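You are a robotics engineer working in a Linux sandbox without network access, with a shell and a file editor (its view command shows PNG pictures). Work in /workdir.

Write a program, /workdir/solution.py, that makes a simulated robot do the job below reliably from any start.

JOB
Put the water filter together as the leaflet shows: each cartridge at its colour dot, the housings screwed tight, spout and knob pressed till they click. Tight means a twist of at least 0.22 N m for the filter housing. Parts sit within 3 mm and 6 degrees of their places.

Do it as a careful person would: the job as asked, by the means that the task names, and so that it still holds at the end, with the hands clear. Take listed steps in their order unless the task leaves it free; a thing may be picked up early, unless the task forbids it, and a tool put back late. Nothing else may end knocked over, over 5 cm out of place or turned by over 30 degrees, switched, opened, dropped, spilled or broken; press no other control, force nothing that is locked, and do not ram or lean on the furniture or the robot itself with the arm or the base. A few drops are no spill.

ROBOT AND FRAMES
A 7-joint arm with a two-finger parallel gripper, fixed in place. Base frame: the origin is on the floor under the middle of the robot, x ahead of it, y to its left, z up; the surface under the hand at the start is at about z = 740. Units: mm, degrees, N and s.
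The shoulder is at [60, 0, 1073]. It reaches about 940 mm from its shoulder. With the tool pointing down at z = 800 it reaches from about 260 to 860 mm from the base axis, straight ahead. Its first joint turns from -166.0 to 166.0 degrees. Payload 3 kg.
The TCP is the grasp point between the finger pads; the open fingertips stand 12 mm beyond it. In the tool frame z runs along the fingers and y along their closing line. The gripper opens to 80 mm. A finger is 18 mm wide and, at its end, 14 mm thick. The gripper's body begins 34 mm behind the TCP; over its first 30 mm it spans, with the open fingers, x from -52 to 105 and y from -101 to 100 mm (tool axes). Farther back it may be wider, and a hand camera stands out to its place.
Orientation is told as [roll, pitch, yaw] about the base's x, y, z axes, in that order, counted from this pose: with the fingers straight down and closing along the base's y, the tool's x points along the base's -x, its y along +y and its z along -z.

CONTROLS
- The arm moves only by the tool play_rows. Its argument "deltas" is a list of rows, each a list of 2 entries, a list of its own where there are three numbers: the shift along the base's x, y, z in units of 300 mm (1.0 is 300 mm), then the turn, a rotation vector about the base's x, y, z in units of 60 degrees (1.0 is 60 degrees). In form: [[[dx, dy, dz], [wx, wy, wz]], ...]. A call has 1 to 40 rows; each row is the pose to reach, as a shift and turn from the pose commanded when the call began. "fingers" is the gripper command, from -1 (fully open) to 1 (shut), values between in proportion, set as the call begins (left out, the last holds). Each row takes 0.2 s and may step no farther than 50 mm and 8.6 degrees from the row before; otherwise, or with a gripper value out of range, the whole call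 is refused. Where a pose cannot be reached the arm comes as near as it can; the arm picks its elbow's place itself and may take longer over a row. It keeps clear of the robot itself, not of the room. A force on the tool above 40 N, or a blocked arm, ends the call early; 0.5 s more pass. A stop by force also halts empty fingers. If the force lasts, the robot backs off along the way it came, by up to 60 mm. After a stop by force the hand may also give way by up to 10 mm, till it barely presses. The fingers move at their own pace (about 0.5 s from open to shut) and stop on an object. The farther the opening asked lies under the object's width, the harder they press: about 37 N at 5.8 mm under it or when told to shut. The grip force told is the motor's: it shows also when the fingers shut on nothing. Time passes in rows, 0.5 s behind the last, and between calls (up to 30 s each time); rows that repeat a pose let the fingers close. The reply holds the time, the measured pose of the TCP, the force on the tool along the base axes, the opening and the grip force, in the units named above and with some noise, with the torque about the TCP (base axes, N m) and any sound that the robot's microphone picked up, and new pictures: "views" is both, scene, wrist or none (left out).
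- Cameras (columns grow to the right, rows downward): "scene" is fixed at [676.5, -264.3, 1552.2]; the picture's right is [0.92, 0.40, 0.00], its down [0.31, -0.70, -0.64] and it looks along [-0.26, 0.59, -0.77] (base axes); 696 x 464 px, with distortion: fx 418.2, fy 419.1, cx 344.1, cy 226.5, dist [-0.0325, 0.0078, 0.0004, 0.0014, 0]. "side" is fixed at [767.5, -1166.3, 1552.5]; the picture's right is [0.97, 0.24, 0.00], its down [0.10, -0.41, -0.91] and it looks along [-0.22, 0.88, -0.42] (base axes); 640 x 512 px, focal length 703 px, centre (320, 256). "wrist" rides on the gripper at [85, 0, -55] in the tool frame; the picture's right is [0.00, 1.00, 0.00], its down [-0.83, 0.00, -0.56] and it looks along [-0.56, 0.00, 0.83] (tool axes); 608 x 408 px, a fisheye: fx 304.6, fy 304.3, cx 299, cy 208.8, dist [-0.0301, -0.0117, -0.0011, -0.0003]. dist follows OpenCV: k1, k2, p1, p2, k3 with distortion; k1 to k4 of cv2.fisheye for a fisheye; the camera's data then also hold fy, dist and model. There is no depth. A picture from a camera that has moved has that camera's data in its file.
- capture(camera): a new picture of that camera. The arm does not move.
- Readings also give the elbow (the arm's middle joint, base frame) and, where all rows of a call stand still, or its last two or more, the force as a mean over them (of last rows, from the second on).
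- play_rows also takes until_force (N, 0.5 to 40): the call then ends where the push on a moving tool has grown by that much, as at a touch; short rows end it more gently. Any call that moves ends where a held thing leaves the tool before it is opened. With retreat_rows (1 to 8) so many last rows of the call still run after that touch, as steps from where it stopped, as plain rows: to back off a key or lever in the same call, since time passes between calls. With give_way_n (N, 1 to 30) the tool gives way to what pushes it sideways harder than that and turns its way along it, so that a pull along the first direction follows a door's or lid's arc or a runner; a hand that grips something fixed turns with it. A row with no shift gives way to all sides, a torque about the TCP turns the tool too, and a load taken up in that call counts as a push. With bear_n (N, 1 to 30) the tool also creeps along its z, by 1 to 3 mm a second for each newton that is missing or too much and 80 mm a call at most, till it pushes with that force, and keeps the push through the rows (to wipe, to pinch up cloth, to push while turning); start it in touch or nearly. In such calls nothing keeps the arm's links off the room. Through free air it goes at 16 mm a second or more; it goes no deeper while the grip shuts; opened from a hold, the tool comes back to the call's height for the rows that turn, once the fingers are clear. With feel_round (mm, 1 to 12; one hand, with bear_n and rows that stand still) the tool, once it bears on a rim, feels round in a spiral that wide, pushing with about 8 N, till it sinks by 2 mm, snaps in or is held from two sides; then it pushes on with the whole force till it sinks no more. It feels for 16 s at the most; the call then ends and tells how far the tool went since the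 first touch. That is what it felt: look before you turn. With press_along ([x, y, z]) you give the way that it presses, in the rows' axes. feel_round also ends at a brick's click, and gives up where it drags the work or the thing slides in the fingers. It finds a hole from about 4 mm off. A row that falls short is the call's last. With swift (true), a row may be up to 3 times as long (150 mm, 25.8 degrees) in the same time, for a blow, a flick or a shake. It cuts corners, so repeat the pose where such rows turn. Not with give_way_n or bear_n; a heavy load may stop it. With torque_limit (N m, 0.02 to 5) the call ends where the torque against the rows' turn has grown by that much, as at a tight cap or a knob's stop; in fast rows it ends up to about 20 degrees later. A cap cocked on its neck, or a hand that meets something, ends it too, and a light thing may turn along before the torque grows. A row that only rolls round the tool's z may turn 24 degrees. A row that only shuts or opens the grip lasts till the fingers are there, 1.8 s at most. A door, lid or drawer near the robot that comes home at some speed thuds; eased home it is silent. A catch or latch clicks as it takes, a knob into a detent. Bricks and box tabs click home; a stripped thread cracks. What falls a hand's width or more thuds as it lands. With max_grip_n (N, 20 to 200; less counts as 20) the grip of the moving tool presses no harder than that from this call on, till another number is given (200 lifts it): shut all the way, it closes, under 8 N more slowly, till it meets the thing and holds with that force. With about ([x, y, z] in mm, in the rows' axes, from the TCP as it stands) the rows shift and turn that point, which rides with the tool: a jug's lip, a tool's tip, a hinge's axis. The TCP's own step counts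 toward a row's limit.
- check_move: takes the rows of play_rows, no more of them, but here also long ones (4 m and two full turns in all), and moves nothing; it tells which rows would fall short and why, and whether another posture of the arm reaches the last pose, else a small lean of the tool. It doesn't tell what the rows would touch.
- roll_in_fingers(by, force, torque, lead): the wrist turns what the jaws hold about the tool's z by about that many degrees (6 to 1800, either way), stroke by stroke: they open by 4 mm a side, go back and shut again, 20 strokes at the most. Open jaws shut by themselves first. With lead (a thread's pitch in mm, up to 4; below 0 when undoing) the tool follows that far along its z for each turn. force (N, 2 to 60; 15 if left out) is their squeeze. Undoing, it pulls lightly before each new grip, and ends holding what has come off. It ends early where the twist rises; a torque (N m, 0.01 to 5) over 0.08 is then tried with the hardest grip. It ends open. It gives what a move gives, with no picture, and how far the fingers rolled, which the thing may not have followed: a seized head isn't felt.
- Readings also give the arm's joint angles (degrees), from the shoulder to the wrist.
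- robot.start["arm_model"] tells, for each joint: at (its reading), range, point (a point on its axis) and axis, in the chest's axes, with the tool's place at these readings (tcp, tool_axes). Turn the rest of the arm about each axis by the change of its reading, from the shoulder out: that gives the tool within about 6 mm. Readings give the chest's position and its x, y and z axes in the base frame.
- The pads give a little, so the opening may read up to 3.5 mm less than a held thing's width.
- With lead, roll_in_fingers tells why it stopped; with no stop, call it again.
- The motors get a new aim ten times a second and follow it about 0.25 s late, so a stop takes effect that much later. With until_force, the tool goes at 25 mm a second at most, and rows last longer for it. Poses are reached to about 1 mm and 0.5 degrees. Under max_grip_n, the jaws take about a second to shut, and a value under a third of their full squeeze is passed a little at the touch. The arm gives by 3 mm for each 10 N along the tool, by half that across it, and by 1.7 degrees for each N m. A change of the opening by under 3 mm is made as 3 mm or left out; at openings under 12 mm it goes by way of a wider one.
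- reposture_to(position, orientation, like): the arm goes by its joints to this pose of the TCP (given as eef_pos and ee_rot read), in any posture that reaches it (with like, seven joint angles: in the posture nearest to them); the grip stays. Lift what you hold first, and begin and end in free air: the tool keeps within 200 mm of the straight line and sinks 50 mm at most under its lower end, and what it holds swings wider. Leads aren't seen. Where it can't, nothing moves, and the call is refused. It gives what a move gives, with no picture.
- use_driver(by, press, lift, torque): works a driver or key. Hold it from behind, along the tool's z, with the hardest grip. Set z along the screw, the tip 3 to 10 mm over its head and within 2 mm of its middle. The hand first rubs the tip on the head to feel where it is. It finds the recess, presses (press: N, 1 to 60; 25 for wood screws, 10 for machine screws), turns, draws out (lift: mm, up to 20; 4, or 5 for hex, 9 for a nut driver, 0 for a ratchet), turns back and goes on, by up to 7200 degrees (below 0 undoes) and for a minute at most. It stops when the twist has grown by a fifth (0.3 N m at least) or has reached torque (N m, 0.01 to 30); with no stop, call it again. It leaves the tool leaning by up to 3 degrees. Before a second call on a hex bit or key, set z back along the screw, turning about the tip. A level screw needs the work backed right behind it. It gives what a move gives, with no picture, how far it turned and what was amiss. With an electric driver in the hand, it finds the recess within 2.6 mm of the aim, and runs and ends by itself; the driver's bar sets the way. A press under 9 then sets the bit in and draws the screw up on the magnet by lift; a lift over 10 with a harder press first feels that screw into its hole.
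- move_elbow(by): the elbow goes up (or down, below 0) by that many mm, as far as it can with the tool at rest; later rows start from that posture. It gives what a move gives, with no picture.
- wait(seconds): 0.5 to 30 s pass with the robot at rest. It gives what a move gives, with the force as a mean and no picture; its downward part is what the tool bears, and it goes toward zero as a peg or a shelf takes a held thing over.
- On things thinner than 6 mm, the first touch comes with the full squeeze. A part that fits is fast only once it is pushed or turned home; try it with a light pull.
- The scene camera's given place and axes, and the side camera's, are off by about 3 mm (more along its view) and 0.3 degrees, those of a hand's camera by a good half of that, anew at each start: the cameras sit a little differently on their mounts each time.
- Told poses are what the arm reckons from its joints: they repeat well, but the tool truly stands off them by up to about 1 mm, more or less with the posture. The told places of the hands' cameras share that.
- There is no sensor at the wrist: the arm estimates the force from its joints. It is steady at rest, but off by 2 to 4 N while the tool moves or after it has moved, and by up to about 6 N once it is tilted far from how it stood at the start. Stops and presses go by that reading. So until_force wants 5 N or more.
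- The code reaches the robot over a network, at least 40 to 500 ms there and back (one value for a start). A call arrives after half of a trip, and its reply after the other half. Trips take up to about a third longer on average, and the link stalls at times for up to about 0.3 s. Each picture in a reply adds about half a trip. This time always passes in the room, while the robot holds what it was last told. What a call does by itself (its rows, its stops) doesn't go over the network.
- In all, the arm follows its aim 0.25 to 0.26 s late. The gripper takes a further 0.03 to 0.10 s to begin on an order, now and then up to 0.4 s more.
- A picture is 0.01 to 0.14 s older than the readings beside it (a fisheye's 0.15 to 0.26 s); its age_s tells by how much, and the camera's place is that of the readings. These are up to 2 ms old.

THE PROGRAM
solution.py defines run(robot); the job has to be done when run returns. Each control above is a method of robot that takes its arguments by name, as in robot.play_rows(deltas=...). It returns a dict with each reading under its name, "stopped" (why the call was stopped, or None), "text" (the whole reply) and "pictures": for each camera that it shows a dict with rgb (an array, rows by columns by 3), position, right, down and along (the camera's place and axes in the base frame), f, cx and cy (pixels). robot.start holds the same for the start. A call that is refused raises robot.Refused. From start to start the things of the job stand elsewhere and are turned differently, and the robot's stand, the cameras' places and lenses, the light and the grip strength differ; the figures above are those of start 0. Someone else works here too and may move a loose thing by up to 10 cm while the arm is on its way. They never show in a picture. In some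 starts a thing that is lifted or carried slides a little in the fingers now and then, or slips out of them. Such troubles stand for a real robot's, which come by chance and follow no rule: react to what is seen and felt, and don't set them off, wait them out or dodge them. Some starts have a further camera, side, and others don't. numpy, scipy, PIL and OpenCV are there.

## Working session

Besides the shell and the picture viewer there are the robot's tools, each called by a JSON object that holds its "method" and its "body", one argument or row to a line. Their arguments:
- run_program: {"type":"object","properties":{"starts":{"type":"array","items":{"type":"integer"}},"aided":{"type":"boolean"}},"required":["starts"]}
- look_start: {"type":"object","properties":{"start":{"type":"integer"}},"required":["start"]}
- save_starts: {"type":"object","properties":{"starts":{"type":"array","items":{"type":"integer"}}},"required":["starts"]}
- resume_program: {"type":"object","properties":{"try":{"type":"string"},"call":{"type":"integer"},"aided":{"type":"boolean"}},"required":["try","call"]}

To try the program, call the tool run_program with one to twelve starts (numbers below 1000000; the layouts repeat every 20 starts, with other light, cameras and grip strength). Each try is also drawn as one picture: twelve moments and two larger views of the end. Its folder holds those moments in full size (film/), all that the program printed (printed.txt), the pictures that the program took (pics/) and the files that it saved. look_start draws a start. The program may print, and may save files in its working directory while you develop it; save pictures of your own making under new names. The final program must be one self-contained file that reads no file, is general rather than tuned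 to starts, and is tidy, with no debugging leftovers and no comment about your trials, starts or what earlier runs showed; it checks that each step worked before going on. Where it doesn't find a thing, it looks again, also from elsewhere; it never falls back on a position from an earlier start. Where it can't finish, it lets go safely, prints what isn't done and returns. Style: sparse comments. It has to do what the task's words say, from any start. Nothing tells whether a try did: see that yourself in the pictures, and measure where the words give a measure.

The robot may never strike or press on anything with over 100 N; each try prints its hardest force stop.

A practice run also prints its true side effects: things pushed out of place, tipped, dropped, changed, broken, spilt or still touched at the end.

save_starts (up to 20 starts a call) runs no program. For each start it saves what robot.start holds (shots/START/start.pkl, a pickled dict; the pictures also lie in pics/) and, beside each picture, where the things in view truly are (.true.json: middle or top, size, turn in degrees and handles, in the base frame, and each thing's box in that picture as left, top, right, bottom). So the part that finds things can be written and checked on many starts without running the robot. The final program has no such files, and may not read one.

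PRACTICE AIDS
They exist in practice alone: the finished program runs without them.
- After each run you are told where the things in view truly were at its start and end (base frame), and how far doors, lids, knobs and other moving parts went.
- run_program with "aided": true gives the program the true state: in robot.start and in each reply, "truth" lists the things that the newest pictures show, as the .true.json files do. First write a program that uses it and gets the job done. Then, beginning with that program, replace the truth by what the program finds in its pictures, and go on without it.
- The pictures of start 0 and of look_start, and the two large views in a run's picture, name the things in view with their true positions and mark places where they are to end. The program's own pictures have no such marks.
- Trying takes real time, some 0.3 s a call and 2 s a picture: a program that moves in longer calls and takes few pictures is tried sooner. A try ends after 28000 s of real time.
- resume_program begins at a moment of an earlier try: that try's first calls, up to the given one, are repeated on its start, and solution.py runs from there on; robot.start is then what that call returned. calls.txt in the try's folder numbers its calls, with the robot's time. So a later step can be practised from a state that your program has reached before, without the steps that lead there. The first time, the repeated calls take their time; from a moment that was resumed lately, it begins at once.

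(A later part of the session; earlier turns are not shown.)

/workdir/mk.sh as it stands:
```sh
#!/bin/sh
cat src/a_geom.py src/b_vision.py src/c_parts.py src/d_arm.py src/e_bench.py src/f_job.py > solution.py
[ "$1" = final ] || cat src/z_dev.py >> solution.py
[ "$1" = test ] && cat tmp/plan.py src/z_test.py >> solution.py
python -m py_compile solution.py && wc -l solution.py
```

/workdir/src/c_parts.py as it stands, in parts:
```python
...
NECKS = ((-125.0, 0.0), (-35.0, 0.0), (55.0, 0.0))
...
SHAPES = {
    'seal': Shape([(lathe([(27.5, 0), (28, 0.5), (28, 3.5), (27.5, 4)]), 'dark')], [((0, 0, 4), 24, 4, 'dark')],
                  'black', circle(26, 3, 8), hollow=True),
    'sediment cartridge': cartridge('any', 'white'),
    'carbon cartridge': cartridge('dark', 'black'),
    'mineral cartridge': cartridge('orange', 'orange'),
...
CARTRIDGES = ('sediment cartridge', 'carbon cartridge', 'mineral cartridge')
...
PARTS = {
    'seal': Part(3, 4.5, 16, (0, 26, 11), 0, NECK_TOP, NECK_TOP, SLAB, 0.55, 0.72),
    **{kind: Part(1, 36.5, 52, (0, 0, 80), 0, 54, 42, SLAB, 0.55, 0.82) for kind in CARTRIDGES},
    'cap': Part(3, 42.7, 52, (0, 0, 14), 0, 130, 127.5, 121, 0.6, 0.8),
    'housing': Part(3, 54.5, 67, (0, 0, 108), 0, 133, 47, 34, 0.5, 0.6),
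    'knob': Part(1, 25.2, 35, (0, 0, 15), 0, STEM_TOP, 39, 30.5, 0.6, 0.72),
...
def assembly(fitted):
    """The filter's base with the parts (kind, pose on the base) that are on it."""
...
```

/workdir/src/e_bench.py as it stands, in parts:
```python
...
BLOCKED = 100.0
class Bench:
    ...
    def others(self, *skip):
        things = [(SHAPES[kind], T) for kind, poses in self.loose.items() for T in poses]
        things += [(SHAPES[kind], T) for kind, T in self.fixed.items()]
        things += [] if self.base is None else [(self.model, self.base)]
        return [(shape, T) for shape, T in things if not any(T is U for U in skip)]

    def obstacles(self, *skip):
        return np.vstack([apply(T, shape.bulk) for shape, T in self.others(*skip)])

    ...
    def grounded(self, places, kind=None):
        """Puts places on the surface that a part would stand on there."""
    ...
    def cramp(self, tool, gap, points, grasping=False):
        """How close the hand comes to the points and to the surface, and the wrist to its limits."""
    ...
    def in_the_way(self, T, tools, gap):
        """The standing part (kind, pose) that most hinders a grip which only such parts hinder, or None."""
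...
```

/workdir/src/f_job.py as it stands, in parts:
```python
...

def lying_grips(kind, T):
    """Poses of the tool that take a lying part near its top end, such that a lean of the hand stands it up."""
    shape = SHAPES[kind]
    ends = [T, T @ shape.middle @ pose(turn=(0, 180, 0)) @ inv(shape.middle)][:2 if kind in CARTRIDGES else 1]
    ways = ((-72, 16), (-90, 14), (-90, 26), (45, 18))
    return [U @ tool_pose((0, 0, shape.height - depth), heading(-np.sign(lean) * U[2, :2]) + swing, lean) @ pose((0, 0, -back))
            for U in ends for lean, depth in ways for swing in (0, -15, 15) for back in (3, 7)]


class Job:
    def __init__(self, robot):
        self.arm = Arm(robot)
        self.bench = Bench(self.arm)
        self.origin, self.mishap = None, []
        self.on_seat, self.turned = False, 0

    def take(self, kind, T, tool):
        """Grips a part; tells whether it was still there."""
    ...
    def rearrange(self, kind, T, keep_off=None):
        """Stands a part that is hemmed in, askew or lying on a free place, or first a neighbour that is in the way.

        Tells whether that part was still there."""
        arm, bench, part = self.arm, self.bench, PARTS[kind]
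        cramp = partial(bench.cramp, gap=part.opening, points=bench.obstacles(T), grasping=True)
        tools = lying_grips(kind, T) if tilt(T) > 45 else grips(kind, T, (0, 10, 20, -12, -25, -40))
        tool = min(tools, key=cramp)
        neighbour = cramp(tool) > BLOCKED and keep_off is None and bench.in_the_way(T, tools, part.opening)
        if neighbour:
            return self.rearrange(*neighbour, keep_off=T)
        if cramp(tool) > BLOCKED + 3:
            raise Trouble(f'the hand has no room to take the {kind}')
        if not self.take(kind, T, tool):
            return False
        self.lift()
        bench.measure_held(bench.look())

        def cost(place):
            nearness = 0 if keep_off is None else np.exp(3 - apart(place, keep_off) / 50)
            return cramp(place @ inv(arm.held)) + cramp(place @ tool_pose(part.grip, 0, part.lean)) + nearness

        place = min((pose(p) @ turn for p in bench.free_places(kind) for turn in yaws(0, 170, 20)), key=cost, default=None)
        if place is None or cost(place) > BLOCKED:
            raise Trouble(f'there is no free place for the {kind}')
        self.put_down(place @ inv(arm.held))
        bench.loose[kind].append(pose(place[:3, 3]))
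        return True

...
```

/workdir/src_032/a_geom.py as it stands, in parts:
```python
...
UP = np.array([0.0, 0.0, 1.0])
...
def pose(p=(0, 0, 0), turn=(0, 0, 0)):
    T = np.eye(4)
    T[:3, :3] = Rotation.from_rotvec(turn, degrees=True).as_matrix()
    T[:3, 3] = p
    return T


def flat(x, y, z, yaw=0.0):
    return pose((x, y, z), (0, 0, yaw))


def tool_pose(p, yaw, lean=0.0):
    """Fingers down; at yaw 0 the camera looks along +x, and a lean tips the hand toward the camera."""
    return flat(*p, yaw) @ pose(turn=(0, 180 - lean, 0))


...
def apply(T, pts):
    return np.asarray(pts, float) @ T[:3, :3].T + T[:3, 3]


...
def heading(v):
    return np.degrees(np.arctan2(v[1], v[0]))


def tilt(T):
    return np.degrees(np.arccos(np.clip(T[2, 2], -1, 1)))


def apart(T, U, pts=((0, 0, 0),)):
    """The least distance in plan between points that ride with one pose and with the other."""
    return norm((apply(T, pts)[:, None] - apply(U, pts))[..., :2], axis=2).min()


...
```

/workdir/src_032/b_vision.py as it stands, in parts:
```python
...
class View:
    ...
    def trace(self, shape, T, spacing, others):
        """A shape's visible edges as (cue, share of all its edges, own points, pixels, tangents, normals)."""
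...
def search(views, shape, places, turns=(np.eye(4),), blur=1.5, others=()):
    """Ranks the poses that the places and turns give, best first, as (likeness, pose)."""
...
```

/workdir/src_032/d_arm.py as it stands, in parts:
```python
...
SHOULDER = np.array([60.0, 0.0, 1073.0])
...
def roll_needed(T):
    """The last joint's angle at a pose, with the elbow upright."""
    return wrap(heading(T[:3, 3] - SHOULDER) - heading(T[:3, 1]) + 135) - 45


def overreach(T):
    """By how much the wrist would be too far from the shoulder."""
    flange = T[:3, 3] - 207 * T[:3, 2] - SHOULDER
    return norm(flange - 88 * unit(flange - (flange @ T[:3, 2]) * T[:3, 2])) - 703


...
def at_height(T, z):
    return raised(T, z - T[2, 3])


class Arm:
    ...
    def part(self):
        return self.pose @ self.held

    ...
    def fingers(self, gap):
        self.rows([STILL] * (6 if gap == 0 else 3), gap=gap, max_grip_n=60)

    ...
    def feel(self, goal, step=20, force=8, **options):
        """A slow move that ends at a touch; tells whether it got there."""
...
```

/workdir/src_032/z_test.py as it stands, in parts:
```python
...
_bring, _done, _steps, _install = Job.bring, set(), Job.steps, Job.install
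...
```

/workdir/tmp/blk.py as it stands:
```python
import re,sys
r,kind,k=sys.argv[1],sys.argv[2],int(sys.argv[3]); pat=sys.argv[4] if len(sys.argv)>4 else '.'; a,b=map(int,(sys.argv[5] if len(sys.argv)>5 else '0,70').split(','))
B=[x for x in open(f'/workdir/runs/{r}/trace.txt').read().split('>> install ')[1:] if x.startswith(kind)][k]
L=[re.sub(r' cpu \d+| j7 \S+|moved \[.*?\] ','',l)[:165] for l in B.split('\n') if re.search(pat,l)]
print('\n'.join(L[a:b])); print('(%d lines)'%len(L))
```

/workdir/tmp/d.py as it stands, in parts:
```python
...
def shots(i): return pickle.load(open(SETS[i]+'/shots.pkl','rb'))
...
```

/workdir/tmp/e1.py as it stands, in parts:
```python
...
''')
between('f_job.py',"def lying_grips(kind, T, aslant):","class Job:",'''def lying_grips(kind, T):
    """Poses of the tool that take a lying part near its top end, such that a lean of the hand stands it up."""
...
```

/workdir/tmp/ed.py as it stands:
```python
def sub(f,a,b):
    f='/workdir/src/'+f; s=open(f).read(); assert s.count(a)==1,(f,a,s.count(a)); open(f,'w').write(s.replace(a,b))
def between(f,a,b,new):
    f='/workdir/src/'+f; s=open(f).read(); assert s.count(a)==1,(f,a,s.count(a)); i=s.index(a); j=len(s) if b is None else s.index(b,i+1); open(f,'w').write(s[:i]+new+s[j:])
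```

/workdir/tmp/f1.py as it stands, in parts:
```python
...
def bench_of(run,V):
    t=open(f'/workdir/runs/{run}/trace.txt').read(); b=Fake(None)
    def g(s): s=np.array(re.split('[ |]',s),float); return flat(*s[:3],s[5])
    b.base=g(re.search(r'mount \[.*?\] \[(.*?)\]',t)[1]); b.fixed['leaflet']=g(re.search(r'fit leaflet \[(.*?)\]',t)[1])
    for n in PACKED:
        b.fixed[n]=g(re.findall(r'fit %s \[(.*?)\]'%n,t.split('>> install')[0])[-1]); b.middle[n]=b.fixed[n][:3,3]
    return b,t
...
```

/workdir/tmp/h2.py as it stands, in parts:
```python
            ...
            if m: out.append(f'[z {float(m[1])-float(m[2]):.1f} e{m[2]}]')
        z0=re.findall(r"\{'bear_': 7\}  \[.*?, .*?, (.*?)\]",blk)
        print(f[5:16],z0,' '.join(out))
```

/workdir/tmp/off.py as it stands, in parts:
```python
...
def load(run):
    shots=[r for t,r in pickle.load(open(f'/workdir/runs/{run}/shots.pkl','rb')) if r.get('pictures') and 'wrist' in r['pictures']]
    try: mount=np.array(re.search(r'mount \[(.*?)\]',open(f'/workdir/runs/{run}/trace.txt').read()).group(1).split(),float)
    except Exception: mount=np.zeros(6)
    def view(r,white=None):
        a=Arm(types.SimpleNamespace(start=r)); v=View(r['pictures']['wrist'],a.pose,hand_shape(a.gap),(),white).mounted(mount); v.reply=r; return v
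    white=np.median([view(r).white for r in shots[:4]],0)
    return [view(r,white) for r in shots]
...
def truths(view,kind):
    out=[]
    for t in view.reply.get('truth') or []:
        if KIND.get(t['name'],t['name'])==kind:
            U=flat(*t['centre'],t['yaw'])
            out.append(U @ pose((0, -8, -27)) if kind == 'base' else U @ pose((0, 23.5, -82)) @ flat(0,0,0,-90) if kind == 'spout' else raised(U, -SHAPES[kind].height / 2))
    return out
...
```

View /workdir/tmp/a.jpg

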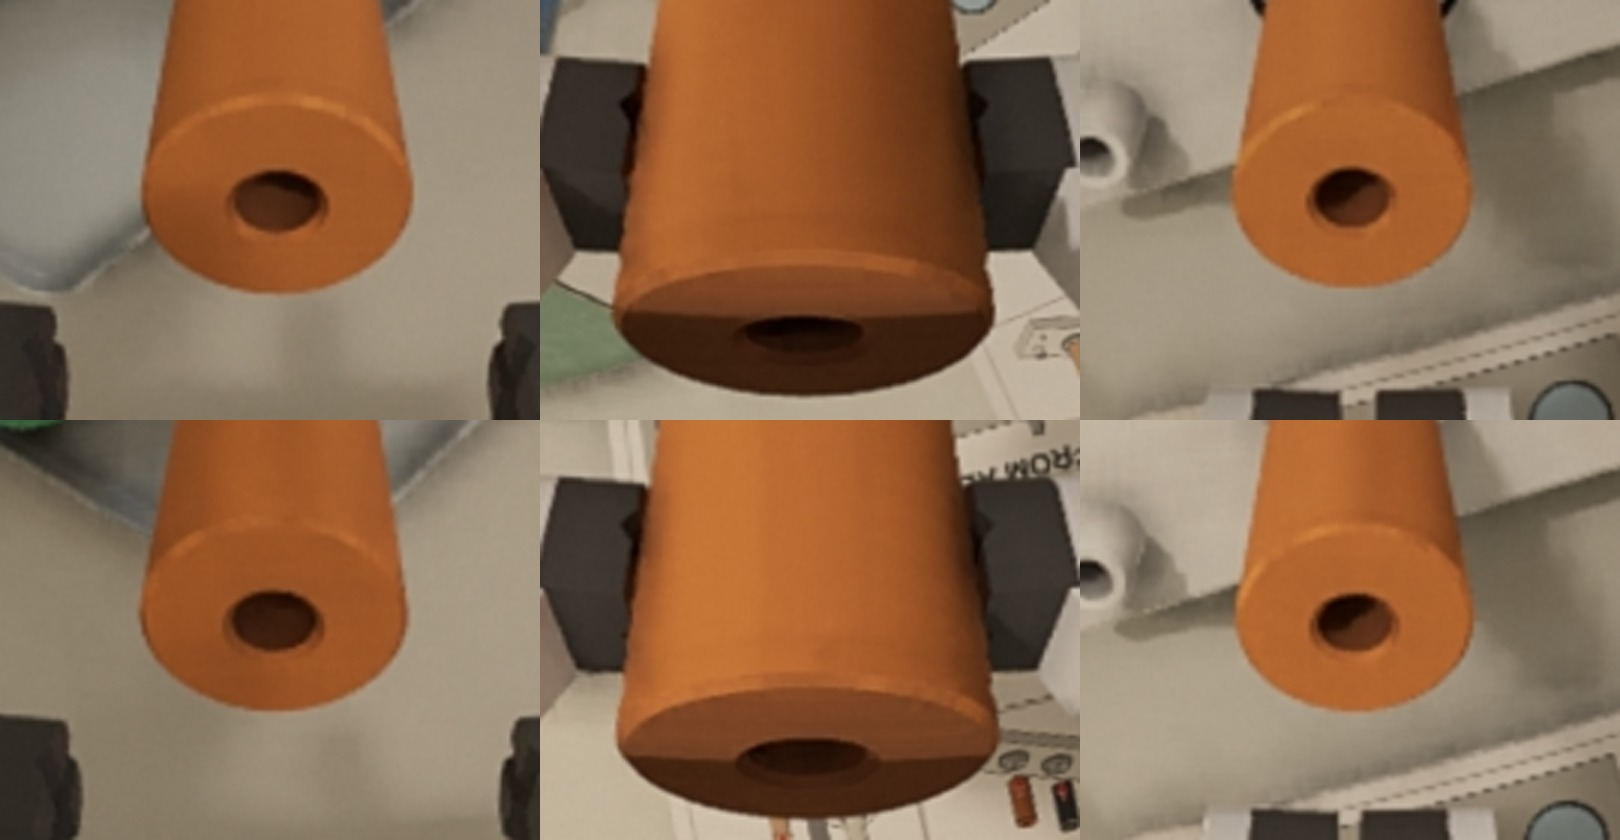

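```bash
cd /workdir && for r in 030_start6 028_start6; do python tmp/blk.py $r mineral 0 'bear_|STOP|>> (fasten|push_down)' 0,60 | awk '{print $1,$2,$4,$5,$8,$9,$10,$16,$17,$18}' | tr -d '[]{},' | awk '{printf "%s | ", $0} END {print ""}' | sed "s/'bear_'://g" | cut -c1-1900; echo; done
```

```text
437 2004.8 'until': 6 828.9 0.2 -55.1 M 0.36 gap | 438 2006.1 'until': 6 828.9 0.2 -55.1 M 0.35 gap | 458 2053.1 'until': 7 859.2 0.4 0.1 M 0.12 gap | 459 2054.7 'until': 7 859.2 0.5 -0.1 M 0.2 gap | 460 2056.7  7 859.0 0.3 -0.4 M 0.2 gap | >> fasten cartridge (55.0       | 461 2058.7  6 858.9 0.2 -0.4 M 0.15 gap | 462 2060.7  10 858.7 0.2 -0.3 M 0.13 gap | 463 2062.7  14 857.9 0.3 -0.2 M 0.15 gap | 464 2064.7  14 857.9 0.4 -0.3 M 0.15 gap | 465 2066.7  18 855.4 0.2 -0.4 M 0.08 gap | 466 2068.7  18 852.8 0.3 -0.2 M 0.09 gap | 467 2070.7  18 851.5 0.2 -0.3 M 0.11 gap | 468 2072.7  18 850.9 0.2 -0.3 M 0.1 gap | 469 2074.7  18 849.9 0.2 -0.3 M 0.1 gap | 470 2076.7  18 849.6 0.1 -0.4 M 0.06 gap | 471 2078.1  1 849.7 0.2 -0.7 M 0.14 gap | >> push_down cartridge (55.0       | 481 2093.2  6 882.2 -0.1 0.1 M 0.25 gap | 482 2095.2  6 882.1 -0.1 0.1 M 0.27 gap | 483 2097.2  10 882.0 -0.1 0.2 M 0.24 gap | 484 2099.2  14 882.0 0.0 0.2 M 0.27 gap | 485 2100.7  1 882.5 -0.1 0.2 M 0.21 gap | (23 lines)         | 

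280 596.1  7 849.9 -0.6 -0.6 M 0.14 gap | >> fasten cartridge (55.0       | 281 598.1  6 849.9 -0.6 -0.6 M 0.22 gap | 282 600.1  10 849.9 -0.6 -0.6 M 0.11 gap | 283 602.1  14 849.9 -0.5 -0.6 M 0.23 gap | 284 603.5  1 849.9 -0.6 -0.8 M 0.11 gap | >> push_down cartridge (55.0       | 294 619.0  6 882.0 -0.1 0.0 M 0.01 gap | 295 621.0  6 882.0 -0.1 0.0 M 0.03 gap | 296 623.0  10 881.8 0.0 0.0 M 0.03 gap | 297 625.0  14 881.8 0.0 0.0 M 0.03 gap | 298 626.4  1 881.9 0.0 0.0 M 0.03 gap | (12 lines)         | 
```

```bash
cd /workdir && python - <<'E'
import re,glob
for f in sorted(glob.glob('runs/02[679]*/trace.txt')):
    out=[]
    for b in open(f).read().split('>> install ')[1:]:
        if 'cartridge' in b.split('\n')[0] and '>> fasten' in b:
            pre,post=b.split('>> fasten')[:2]; post=post.split('>> push_down')[0]
            g=lambda s:[(int(a),float(z)) for a,z in re.findall(r"'bear_': (\d+)\}\s+\[\S+ \S+ (\S+)\]",s)]
            p=g(pre)[-1:]+g(post); out.append('%.0f->%.0f@%d'%(p[0][1],p[-1][1],max(a for a,z in p)))
    print(f[5:16],out)
E
```

```text
026_start0/ ['865->856@18', '864->856@18', '864->855@14']
026_start1/ ['864->856@18', '861->855@14', '865->864@18']
026_start2/ ['863->854@14', '864->855@18', '864->855@14']
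026_start3/ ['865->857@18', '865->864@18', '865->856@18']
026_start4/ ['865->856@18', '865->856@14', '864->857@18']
026_start5/ ['865->856@14', '864->864@18', '864->858@18']
027_start10 ['864->855@14', '865->856@18', '864->855@14']
027_start12 ['865->860@18', '864->855@14', '864->856@18']
027_start13 ['861->855@14', '864->854@14', '865->856@14']
027_start14 ['864->856@14', '864->855@18', '864->858@18']
027_start15 ['861->855@14', '863->855@14', '864->855@14']
027_start16 ['865->864@18', '864->862@18', '864->855@18']
027_start18 ['864->855@14', '865->863@18', '864->855@18']
027_start19 ['863->854@14', '864->855@14', '865->857@18']Traceback (most recent call last):
  File "<stdin>", line 8, in <module>
IndexError: list index out of range
```

```bash
cd /workdir/tmp && cat > e2.py <<'E'
from ed import *
between('f_job.py',"def lying_grips(kind, T):","class Job:",'''def lying_grips(kind, T):
    """Poses of the tool that take a lying part near its top end, such that a lean of the hand stands it up."""
    top = SHAPES[kind].height
    ways = ((-72, top - 16), (-90, top - 14), (-90, top / 2 + 30), (-90, 74), (45, top - 18), (54, top - 18))
    return [T @ tool_pose((0, 0, z), heading(-np.sign(lean) * T[2, :2]) + swing, lean) @ pose((0, 0, -back))
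            for lean, z in ways for swing in range(-22, 23, 11) for back in (3, 7, 10)]


''')
sub('f_job.py',"""        tools = lying_grips(kind, T) if tilt(T) > 45 else""","""        if tilt(T) > 45 and kind in CARTRIDGES:
            # Its ends are alike, but it has most likely toppled away from the hand.
            ends = T.copy(), T @ pose(SHAPES[kind].height * UP, (0, 180, 0))
            T[:] = min(ends, key=lambda U: min(map(cramp, lying_grips(kind, U))) + apart(U, arm.lost_at) / 20)
        tools = lying_grips(kind, T) if tilt(T) > 45 else""")
E
sed -i 's/apart(U, arm.lost_at) \/ 20/sum(apart(U, pose(p)) for p in self.mishap) \/ 20/' e2.py && python e2.py && cat > g1.py <<'E'
from f1 import *
rng=np.random.default_rng(int(sys.argv[1]))
res=collections.Counter()
for f in sorted(glob.glob('/workdir/runs/026*')+glob.glob('/workdir/runs/027*'))[::2]:
    run=f.split('/')[-1]; V=load(run); b,t=bench_of(run,V)
    home={k:list({tuple(T[:3,3].round(-1)):T for v in V[:14] for T in truths(v,k)}.values())[:PARTS[k].count] for k in PARTS}
    for kind,done in (('mineral cartridge',['seal']),('housing',['seal','cap',*CARTRIDGES])):
      for trial in range(4):
        b.loose={k:[] if k in done else list(v) for k,v in home.items()}
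        b.fitted=[('seal',flat(*xy,30)) for xy in NECKS]
        if kind=='housing': b.fitted+=[(k,flat(*xy,30)) for k,xy in zip(CARTRIDGES,NECKS)]+[('cap',flat(*xy,121)) for xy in NECKS]
        b.model=assembly(b.fitted)
        U=b.loose[kind].pop(rng.integers(len(b.loose[kind]))); sh=SHAPES[kind]
        tree=KDTree(np.vstack([apply(T,s.bulk) for s,T in b.others() if not s.hollow])[:,:2]); rims=KDTree(np.vstack([apply(T,s.bulk) for s,T in b.others() if s.hollow])[:,:2])
        for _ in range(200):
            p=b.grounded((U[:3,3]+np.r_[rng.normal(0,45,2),0])[None])[0]
            T=flat(*p[:2],p[2]+sh.radius,rng.uniform(0,360))@pose(turn=(0,90,0))@inv(sh.middle)
            if tree.query(apply(T,sh.axis)[:,:2])[0].min()>sh.radius: break
        if rims.query(apply(T,sh.axis)[:,:2])[0].min()<sh.radius*.7: T=at_height(T,752+sh.radius)
        b.loose[kind].append(T); part=PARTS[kind]; t0=time.time(); log=[]
        for _ in range(4):
            cr=partial(b.cramp,gap=part.opening,points=b.obstacles(T),grasping=True)
            if kind!='housing': T[:]=min((T.copy(),T@pose(100*UP,(0,180,0))),key=lambda U:min(map(cr,lying_grips(kind,U))))
            tools=lying_grips(kind,T); tool=min(tools,key=cr)
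            if cr(tool)<BLOCKED: break
            n=b.in_the_way(T,tools,part.opening)
            if not n: break
            log.append(n[0][:4]); b.loose[n[0]]=[x for x in b.loose[n[0]] if x is not n[1]]
        ok=cr(tool)<BLOCKED+3; res[kind,ok,len(log)]+=1
        if not ok:
            who=[(next((k for k,s in SHAPES.items() if s is S),'base'),round(b.cramp(tool,part.opening,apply(W,S.bulk),True))) for S,W in b.others(T)]
            print(run,kind[:7],log,'pick %.1f lean %.0f roll %.0f'%(cr(tool),180-tilt(tool),roll_needed(tool)),[w for w in who if w[1]>100][:3],'%.0fs'%(time.time()-t0),flush=True)
print(sorted(res.items()))
E
timeout 500 python g1.py 1 | cut -c1-400
```

```text
027_start10 mineral [] pick 110.5 lean 41 roll -68 [('sediment cartridge', 110), ('carbon cartridge', 110), ('cap', 110)] 1s
027_start10 mineral [] pick 148.9 lean 41 roll -48 [('sediment cartridge', 149), ('carbon cartridge', 149), ('cap', 149)] 1s
027_start18 housing [] pick 113.3 lean 22 roll -195 [('housing', 113), ('housing', 113), ('knob', 113)] 1s
027_start18 housing [] pick 110.0 lean 28 roll -7 [('housing', 104), ('spout', 106)] 1s
[(('housing', np.False_, 0), 2), (('housing', np.True_, 0), 21), (('housing', np.True_, 1), 13), (('mineral cartridge', np.False_, 0), 2), (('mineral cartridge', np.True_, 0), 26), (('mineral cartridge', np.True_, 1), 8)]
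```

```bash
cd /workdir && cat > tmp/plan.py <<'E'
STEPS = ('seal', 'cartridge')
def _perch(k, d):
    def go(s):
        home = _bring(s, 'seal', NECKS[k]) @ inv(s.arm.held)
        s.arm.feel(pose((*d, 30)) @ home); s.arm.in_hand = None; s.arm.fingers(20)
    return go
PLAN = {('seal', 0): _perch(0, (5, 3)), ('seal', 2): _perch(2, (-9, 10)),
        ('cartridge', 0): (0.0, 150, (0, 5, 0)), ('cartridge', 1): (0.35, 170, (0, -6, 0)), ('cartridge', 2): (0.0, 40, (0, -20, 0))}
E
./mk.sh test
```

```text
1414 solution.py
```

{"method": "run_program", "body": {
  "starts": [1,7],
  "aided": true
}}

```text
start 1: the program ran to its end; ended at 2038 s after 636 calls; force stops 1, the hardest at 40 N; side effects: none; picture: runs/033_start1/film.png
truly, at the start (base frame, mm): water filter base middle [472.0, -135.0, 767.0], turned -93.0 degrees; housing seal middle [367.0, 128.0, 754.0], turned -1.0 degrees; sediment cartridge middle [554.0, 248.0, 794.0], turned -1.0 degrees; cartridge cap middle [415.0, 193.0, 750.0], turned -1.0 degrees; housing seal middle [459.0, 126.0, 754.0], turned -1.0 degrees; carbon cartridge middle [370.0, 253.0, 794.0], turned -1.0 degrees; cartridge cap middle [507.0, 190.0, 750.0], turned -1.0 degrees; housing seal middle [551.0, 123.0, 754.0], turned -1.0 degrees; mineral cartridge middle [462.0, 251.0, 794.0], turned -1.0 degrees; cartridge cap middle [576.0, 189.0, 750.0], turned -1.0 degrees; spout trim ring middle [340.0, -485.0, 750.0], turned 0.0 degrees; filter housing middle [353.0, -392.0, 805.0], turned 0.0 degrees; filter housing middle [445.0, -392.0, 805.0], turned 0.0 degrees; filter housing middle [537.0, -392.0, 805.0], turned 0.0 degrees; swivel spout middle [526.0, -490.0, 828.0], turned -90.0 degrees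; valve knob middle [405.0, -485.0, 753.0], turned 0.0 degrees
truly, at the end (base frame, mm): water filter base middle [472.0, -136.0, 767.0], turned -93.0 degrees; housing seal middle [472.0, -10.0, 772.0], turned -75.0 degrees; sediment cartridge middle [464.0, 191.0, 763.0], turned -49.0 degrees; cartridge cap middle [394.0, 190.0, 750.0], turned -8.0 degrees; housing seal middle [467.0, -100.0, 772.0], turned -121.0 degrees; carbon cartridge middle [467.0, -100.0, 820.0], turned -45.0 degrees; cartridge cap middle [522.0, 183.0, 750.0], turned 3.0 degrees; housing seal middle [461.0, -191.0, 772.0], turned -114.0 degrees; mineral cartridge middle [462.0, -190.0, 820.0], turned -79.0 degrees; cartridge cap middle [576.0, 189.0, 750.0], turned -1.0 degrees; spout trim ring middle [340.0, -485.0, 750.0], turned 0.0 degrees; filter housing middle [353.0, -392.0, 805.0], turned 0.0 degrees; filter housing middle [445.0, -392.0, 805.0], turned 0.0 degrees; filter housing middle [537.0, -392.0, 805.0], turned 0.0 degrees; swivel spout middle [526.0, -490.0, 828.0], turned -90.0 degrees; valve knob middle [405.0, -485.0, 753.0], turned 0.0 degrees
Trying the seal again: practice drop.
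Trying the seal again: practice drop.
Trying the sediment cartridge again: practice drop.
Trying the sediment cartridge again: a move was refused (row 1 steps farther than a row can; nothing moved).
Trying the sediment cartridge again: a move was refused (row 1 steps farther than a row can; nothing moved).
Trying the sediment cartridge again: a move was refused (row 1 steps farther than a row can; nothing moved).
Trying the sediment cartridge again: a move was refused (row 1 steps farther than a row can; nothing moved).
Trying the sediment cartridge again: a move was refused (row 1 steps farther than a row can; nothing moved).
GAVE UP sediment cartridge the sediment cartridge could not be fitted
Trying the carbon cartridge again: practice drop.
Trying the carbon cartridge again: a move was refused (row 1 steps farther than a row can; nothing moved).
Trying the mineral cartridge again: practice drop.
The water filter is put together.
cpu 484 looks 131

start 7: the program ran to its end; ended at 1384 s after 551 calls; force stops 0; side effects: none; picture: runs/033_start7/film.png
truly, at the start (base frame, mm): water filter base middle [408.0, 360.0, 767.0], turned -48.0 degrees; housing seal middle [92.0, 468.0, 754.0], turned 36.0 degrees; sediment cartridge middle [169.0, 677.0, 794.0], turned 36.0 degrees; cartridge cap middle [91.0, 549.0, 750.0], turned 36.0 degrees; housing seal middle [167.0, 522.0, 754.0], turned 36.0 degrees; carbon cartridge middle [19.0, 570.0, 794.0], turned 36.0 degrees; cartridge cap middle [166.0, 602.0, 750.0], turned 36.0 degrees; housing seal middle [241.0, 576.0, 754.0], turned 36.0 degrees; mineral cartridge middle [94.0, 624.0, 794.0], turned 36.0 degrees; cartridge cap middle [222.0, 643.0, 750.0], turned 36.0 degrees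; spout trim ring middle [548.0, 4.0, 750.0], turned 45.0 degrees; filter housing middle [491.0, 78.0, 805.0], turned 45.0 degrees; filter housing middle [556.0, 144.0, 805.0], turned 45.0 degrees; filter housing middle [622.0, 209.0, 805.0], turned 45.0 degrees; swivel spout middle [683.0, 132.0, 828.0], turned -45.0 degrees; valve knob middle [594.0, 49.0, 753.0], turned 45.0 degrees
truly, at the end (base frame, mm): water filter base middle [408.0, 360.0, 767.0], turned -48.0 degrees; housing seal middle [320.0, 449.0, 772.0], turned -25.0 degrees; sediment cartridge middle [129.0, 579.0, 763.0], turned -4.0 degrees; cartridge cap middle [82.0, 549.0, 750.0], turned 32.0 degrees; housing seal middle [379.0, 382.0, 772.0], turned -24.0 degrees; carbon cartridge middle [351.0, 185.0, 790.0], turned -19.0 degrees; cartridge cap middle [170.0, 602.0, 750.0], turned 35.0 degrees; housing seal middle [438.0, 313.0, 772.0], turned -61.0 degrees; mineral cartridge middle [94.0, 624.0, 794.0], turned 36.0 degrees; cartridge cap middle [222.0, 643.0, 750.0], turned 36.0 degrees; spout trim ring middle [548.0, 4.0, 750.0], turned 45.0 degrees; filter housing middle [491.0, 78.0, 805.0], turned 45.0 degrees; filter housing middle [556.0, 144.0, 805.0], turned 45.0 degrees; filter housing middle [622.0, 209.0, 805.0], turned 45.0 degrees; swivel spout middle [683.0, 132.0, 828.0], turned -45.0 degrees; valve knob middle [594.0, 49.0, 753.0], turned 45.0 degrees
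Trying the seal again: practice drop.
Trying the seal again: practice drop.
Trying the sediment cartridge again: practice drop.
Trying the sediment cartridge again: a move was refused (row 1 steps farther than a row can; nothing moved).
Trying the sediment cartridge again: a move was refused (row 1 steps farther than a row can; nothing moved).
Trying the sediment cartridge again: a move was refused (row 1 steps farther than a row can; nothing moved).
Trying the sediment cartridge again: a move was refused (row 1 steps farther than a row can; nothing moved).
Trying the sediment cartridge again: a move was refused (row 1 steps farther than a row can; nothing moved).
GAVE UP sediment cartridge the sediment cartridge could not be fitted
Trying the carbon cartridge again: a move was refused (row 1 steps farther than a row can; nothing moved).
Trying the carbon cartridge again: the base was not found.
Trying the carbon cartridge again: the base was not found.
Trying the carbon cartridge again: the base was not found.
Trying the carbon cartridge again: the base was not found.
Trying the carbon cartridge again: the base was not found.
GAVE UP carbon cartridge the carbon cartridge could not be fitted
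Trying the mineral cartridge again: a move was refused (row 1 steps farther than a row can; nothing moved).
Trying the mineral cartridge again: the base was not found.
Trying the mineral cartridge again: the base was not found.
Trying the mineral cartridge again: the base was not found.
Trying the mineral cartridge again: the base was not found.
Trying the mineral cartridge again: the base was not found.
GAVE UP mineral cartridge the mineral cartridge could not be fitted
The water filter is put together.
cpu 363 looks 124
```

```bash
cd /workdir; cat > tmp/seg.py <<'E'
import re,sys
L=open(f'/workdir/runs/{sys.argv[1]}/trace.txt').read().split('\n'); idx=[i for i,l in enumerate(L) if re.search(sys.argv[2],l)]
i=idx[int(sys.argv[3])]; a,b=int(sys.argv[4]),int(sys.argv[5]); keep=sys.argv[6] if len(sys.argv)>6 else '>>|!!|^[0-9]+ [0-9]'
K=[(j,l) for j,l in enumerate(L) if re.search(keep,l) or j==i]; k=[j for j,l in K].index(i)
for j,l in K[max(0,k-a):k+b+1]: print(re.sub(r' cpu \d+|moved \[.*?\] | M \S+','',l)[:160])
E
python tmp/seg.py 033_start1 'trouble in.*refused' 0 16 8; echo; python tmp/seg.py 033_start7 'trouble in.*refused' 0 18 8;  echo; python tmp/seg.py 033_start7 'base was not found' 0 14 2
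```

```text
232 616.1 2 {'until': 8}  [370.8, 252.9, 859.2] [-0.1, -20.0, 40.1] F [-0.5, 0.7, 1.7] gap 51.8 0.2 j7 -47.9
233 619.4 12 {'until': 8}  [371.0, 252.1, 825.8] [-0.1, -20.1, 40.1] F [-1.5, 1.1, 0.2] gap 51.8 0.0 j7 -48.3
234 620.6 2   [371.1, 252.1, 825.9] [-0.1, -20.1, 40.1] F [-1.5, 1.0, 0.2] gap 51.8 0.1 j7 -48.3
235 621.8 2   [371.1, 252.1, 825.9] [-0.1, -20.1, 40.1] F [-1.6, 1.0, 0.1] gap 51.8 0.0 j7 -48.3
236 623.0 2   [370.2, 252.6, 825.5] [-0.1, -20.1, 40.1] F [-1.0, 0.4, 0.1] gap 51.8 0.0 j7 -48.2
237 624.3 2   [371.1, 252.0, 825.8] [-0.1, -20.1, 40.1] F [-0.9, 0.6, 0.1] gap 51.8 0.0 j7 -48.3
238 626.5 6  g0 [371.0, 252.1, 825.8] [-0.1, -20.1, 40.1] F [-1.1, 0.8, 0.2] gap 36.3 31.2 j7 -48.3
>> lift
239 628.9 8   [371.0, 252.7, 850.5] [-0.1, -20.1, 40.1] F [-0.9, -0.2, -1.0] gap 36.3 30.7 j7 -48.0
>> put_down
>> carry
241 639.0 8   [370.4, 252.4, 1005.1] [-0.1, -20.1, 40.1] F [-1.4, 0.6, -2.6] gap 35.9 30.9 j7 -28.3
242 642.6 15   [360.2, 58.5, 1004.6] [0.2, -19.8, 7.1] F [0.5, 0.6, -1.4] gap 35.9 31.3 j7 48.4
243 643.6 22 {'until': 8}  [360.2, 58.5, 1004.4] [0.2, -19.8, 7.1] F [0.9, 0.5, -1.3] gap 35.9 31.4 j7 48.4
244 645.0 34 {'until': 6}  [360.2, 58.5, 1004.5] [0.2, -19.8, 7.1] F [1.1, 0.5, -1.3] gap 35.9 30.8 j7 48.4
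245 645.0 34 {'until': 6}  [360.2, 58.5, 1004.5] [0.2, -19.8, 7.1] F [1.1, 0.5, -1.3] gap 35.9 30.8 j7 48.4
!! trouble in put_down a move was refused (row 1 steps farther than a row can; nothing moved)
!! trouble in rearrange a move was refused (row 1 steps farther than a row can; nothing moved)
!! trouble in rearrange a move was refused (row 1 steps farther than a row can; nothing moved)
!! trouble in pick a move was refused (row 1 steps farther than a row can; nothing moved)
>> take_stock sediment cartridge (-125.0, 0.0)
>> free_hand
>> put_down
>> carry
246 647.8 8   [370.9, 252.7, 1005.1] [-0.3, -20.0, 39.8] F [0.8, -1.1, 1.3] gap 35.9 30.6 j7 45.8

>> lift
288 757.7 8   [18.5, 571.0, 850.4] [0.0, -20.0, 85.3] F [0.5, -1.4, -1.4] gap 36.4 29.3 j7 47.2
>> put_down
>> carry
290 769.8 8   [18.1, 570.1, 1004.8] [0.0, -20.0, 85.3] F [0.9, 0.3, -1.4] gap 36.4 28.8 j7 17.1
291 773.7 15   [352.3, 185.7, 1005.5] [0.4, -21.0, 30.0] F [0.2, 0.3, 0.3] gap 36.4 29.1 j7 -12.4
292 781.0 11 {'until': 8}  [352.5, 184.4, 851.4] [1.0, -20.4, 30.1] F [0.5, -0.5, 0.7] gap 36.4 29.1 j7 -136.7
293 785.6 19 {'until': 6}  [351.5, 185.4, 821.2] [0.2, -20.9, 30.4] F [1.5, -0.9, 1.8] gap 36.4 29.1 j7 -131.6 STOP row 19: touch
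294 786.9 2 {'until': 6}  [351.5, 185.4, 821.2] [0.2, -20.9, 30.4] F [1.9, -1.2, 4.7] gap 36.4 28.5 j7 -131.5
295 788.6 3  g45.5 [351.5, 185.6, 819.3] [0.2, -20.9, 30.4] F [1.6, -0.9, 1.8] gap 45.4 0.1 j7 -131.6
>> rearrange sediment cartridge
>> take sediment cartridge
296 793.1 9   [352.1, 184.8, 999.6] [0.1, -20.9, 30.3] F [0.1, -0.6, 0.0] gap 45.4 0.0 j7 -148.9
297 794.6 13  g80 [328.7, 221.1, 997.9] [0.2, -19.5, 35.5] F [1.0, -1.5, 0.7] gap 79.9 0.1 j7 -156.7
299 802.4 25 {'until': 8} g52 [264.1, 321.4, 941.1] [-1.1, -13.7, 51.9] F [1.8, -2.0, 0.2] gap 52.0 0.2 j7 -140.4
301 805.1 18 {'until': 8}  [261.6, 323.0, 940.1] [-1.1, -13.7, 52.4] F [2.2, -1.5, 0.9] gap 52.0 0.1 j7 -140.0
302 806.5 28 {'until': 8}  [259.5, 324.2, 938.4] [-1.1, -13.7, 52.8] F [1.9, -0.6, 1.2] gap 52.0 0.1 j7 -138.0
303 806.5 28 {'until': 8}  [259.5, 324.2, 938.4] [-1.1, -13.7, 52.8] F [1.9, -0.6, 1.2] gap 52.0 0.1 j7 -138.0
!! trouble in take a move was refused (row 1 steps farther than a row can; nothing moved)
!! trouble in rearrange a move was refused (row 1 steps farther than a row can; nothing moved)
!! trouble in pick a move was refused (row 1 steps farther than a row can; nothing moved)
>> take_stock sediment cartridge (-125.0, 0.0)
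>> free_hand
>> find_base
304 808.2 7   [260.1, 324.4, 958.5] [-1.2, -14.4, 52.9] F [0.4, -1.1, -0.4] gap 52.0 0.0 j7 -155.6
305 809.3 9  g80 [262.1, 324.5, 960.3] [-1.1, -14.4, 52.9] F [-0.2, -1.0, 0.2] gap 79.9 0.0 j7 -155.7
>> inspect sediment cartridge (-125.0, 0.0)

451 1193.9 3   [242.8, 369.0, 1030.2] [-4.0, -24.2, 77.6] F [0.4, -0.2, -0.6] gap 79.9 0.1 j7 -176.1
452 1195.2 15  g80 [240.6, 371.0, 1029.4] [-4.0, -24.2, 79.1] F [0.9, -0.6, 0.0] gap 79.9 0.0 j7 -178.3
453 1195.2 15  g80 [240.6, 371.0, 1029.4] [-4.0, -24.2, 79.1] F [0.9, -0.6, 0.0] gap 79.9 0.0 j7 -178.3
!! trouble in scan a move was refused (row 1 steps farther than a row can; nothing moved)
!! trouble in pick a move was refused (row 1 steps farther than a row can; nothing moved)
>> take_stock carbon cartridge (-35.0, 0.0)
>> free_hand
>> find_base
454 1196.7 3   [241.1, 370.8, 1031.8] [-4.2, -24.6, 79.5] F [0.5, -0.3, -0.2] gap 79.9 0.0 j7 -177.9
455 1197.8 13  g80 [242.2, 371.0, 1030.7] [-4.2, -24.6, 79.0] F [0.1, -0.1, 0.7] gap 79.9 0.0 j7 -177.5
457 1201.4 3   [241.9, 370.8, 1033.1] [-4.2, -24.6, 79.0] F [0.3, -0.8, 0.5] gap 79.9 0.1 j7 -177.4
458 1202.5 14  g80 [243.5, 371.0, 1032.9] [-4.3, -24.6, 79.6] F [0.0, -0.4, 0.7] gap 79.9 0.1 j7 -178.6
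460 1207.2 3   [243.4, 370.8, 1035.0] [-4.6, -25.3, 79.7] F [0.0, 0.4, 0.4] gap 79.9 0.1 j7 -177.2
461 1208.5 22  g80 [246.1, 370.1, 1033.3] [-4.7, -24.8, 78.0] F [-0.5, 0.5, 0.3] gap 79.9 0.1 j7 -175.3
!! trouble in find_base the base was not found
!! trouble in take_stock the base was not found
>> take_stock carbon cartridge (-35.0, 0.0)
```

```bash
cd /workdir/tmp && cat > j1.py <<'E'
from off import *
import glob
for f in sorted(glob.glob('/workdir/runs/02[79]*')+glob.glob('/workdir/runs/033*')):
    R=[r for t,r in pickle.load(open(f+'/shots.pkl','rb'))]; J=np.array([r['joint angles'] for r in R])
    Ts=[Arm(types.SimpleNamespace(start=r)).pose for r in R]
    b=np.array([heading(T[:3,3]-207*T[:3,2]-SHOULDER) for T in Ts]); d=np.array([overreach(T)+703 for T in Ts]); rf=np.array([norm((T[:3,3]-207*T[:3,2]-SHOULDER)[:2]) for T in Ts])
    print(f[14:],'j1-b',(J[:,0]-b).min().round(),(J[:,0]-b).max().round(),'j3',J[:,2].min(),J[:,2].max(),'j4max',J[:,3].max(),'j5',J[:,4].min(),J[:,4].max(),'d',d.min().round(),'rf',rf.min().round(),'short',sum('out of reach' in r['text'] for r in R))
print(J[-1], R[-1]['elbow'])
s=pickle.load(open(glob.glob('/workdir/shots/*/start.pkl')[0],'rb')); print([j['range'] for j in s['arm_model']['joints']] if 'joints' in s['arm_model'] else s['arm_model'])
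E
python j1.py | cut -c1-400
```

```text
027_start10 j1-b -60.0 29.0 j3 -31.8 61.1 j4max 133.2 j5 -43.2 6.1 d 434.0 rf 522.0 short 0
027_start12 j1-b -137.0 20.0 j3 -21.6 137.0 j4max 149.7 j5 -46.9 66.3 d 342.0 rf 410.0 short 0
027_start13 j1-b -72.0 31.0 j3 -29.9 74.3 j4max 162.1 j5 -42.3 36.9 d 276.0 rf 355.0 short 0
027_start14 j1-b -53.0 30.0 j3 -32.8 57.5 j4max 132.3 j5 -44.2 6.0 d 438.0 rf 525.0 short 0
027_start15 j1-b -143.0 50.0 j3 -56.1 142.6 j4max 155.2 j5 -62.6 64.7 d 318.0 rf 406.0 short 0
027_start16 j1-b -135.0 13.0 j3 -14.3 124.9 j4max 147.6 j5 -61.7 52.0 d 359.0 rf 400.0 short 0
027_start18 j1-b -28.0 49.0 j3 -48.1 28.7 j4max 161.3 j5 -22.2 30.7 d 285.0 rf 364.0 short 0
027_start19 j1-b -118.0 37.0 j3 -37.6 124.4 j4max 173.8 j5 -41.7 59.9 d 211.0 rf 290.0 short 0
027_start6 j1-b -58.0 30.0 j3 -30.6 54.0 j4max 167.8 j5 -35.7 39.3 d 246.0 rf 272.0 short 0
027_start7 j1-b -56.0 46.0 j3 -51.0 54.5 j4max 148.9 j5 -29.8 10.8 d 353.0 rf 437.0 short 0
027_start8 j1-b -72.0 20.0 j3 -21.6 73.3 j4max 136.0 j5 -57.7 12.1 d 406.0 rf 488.0 short 0
027_start9 j1-b -65.0 29.0 j3 -32.0 65.4 j4max 141.3 j5 -45.9 8.7 d 393.0 rf 479.0 short 0
029_start14 j1-b -52.0 30.0 j3 -32.8 56.4 j4max 132.5 j5 -42.5 11.9 d 437.0 rf 524.0 short 0
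029_start16 j1-b -86.0 13.0 j3 -14.3 92.5 j4max 141.3 j5 -61.9 16.2 d 393.0 rf 479.0 short 0
033_start1 j1-b -39.0 125.0 j3 -117.9 51.2 j4max 164.0 j5 -106.8 98.5 d 247.0 rf 289.0 short 0
033_start7 j1-b -45.0 104.0 j3 -99.2 46.3 j4max 145.9 j5 -47.2 164.8 d 216.0 rf 279.0 short 0
[ 108.4   -5.8  -39.4  125.6  163.5  -33.  -167.2] [100.0, 47.0, 1393.9]
{'at': [55.53, -2.08, 0.22, 125.96, -0.04, 56.16, 55.79], 'range': [[-164.0, 164.0], [-99.0, 99.0], [-164.0, 164.0], [6.0, 174.0], [-164.0, 164.0], [-33.0, 179.0], [-209.0, 119.0]], 'point': [[60.0, 0.0, 0.0], [60.0, 0.0, 0.0], [53.5, -9.5, 315.8], [99.9, 58.7, 318.8], [305.2, 360.2, 173.2], [305.2, 360.2, 173.2], [354.7, 432.9, 66.2]], 'axis': [[0.0, 0.0, 1.0], [-0.8244, 0.566, 0.0], [-0.0206, -0
```

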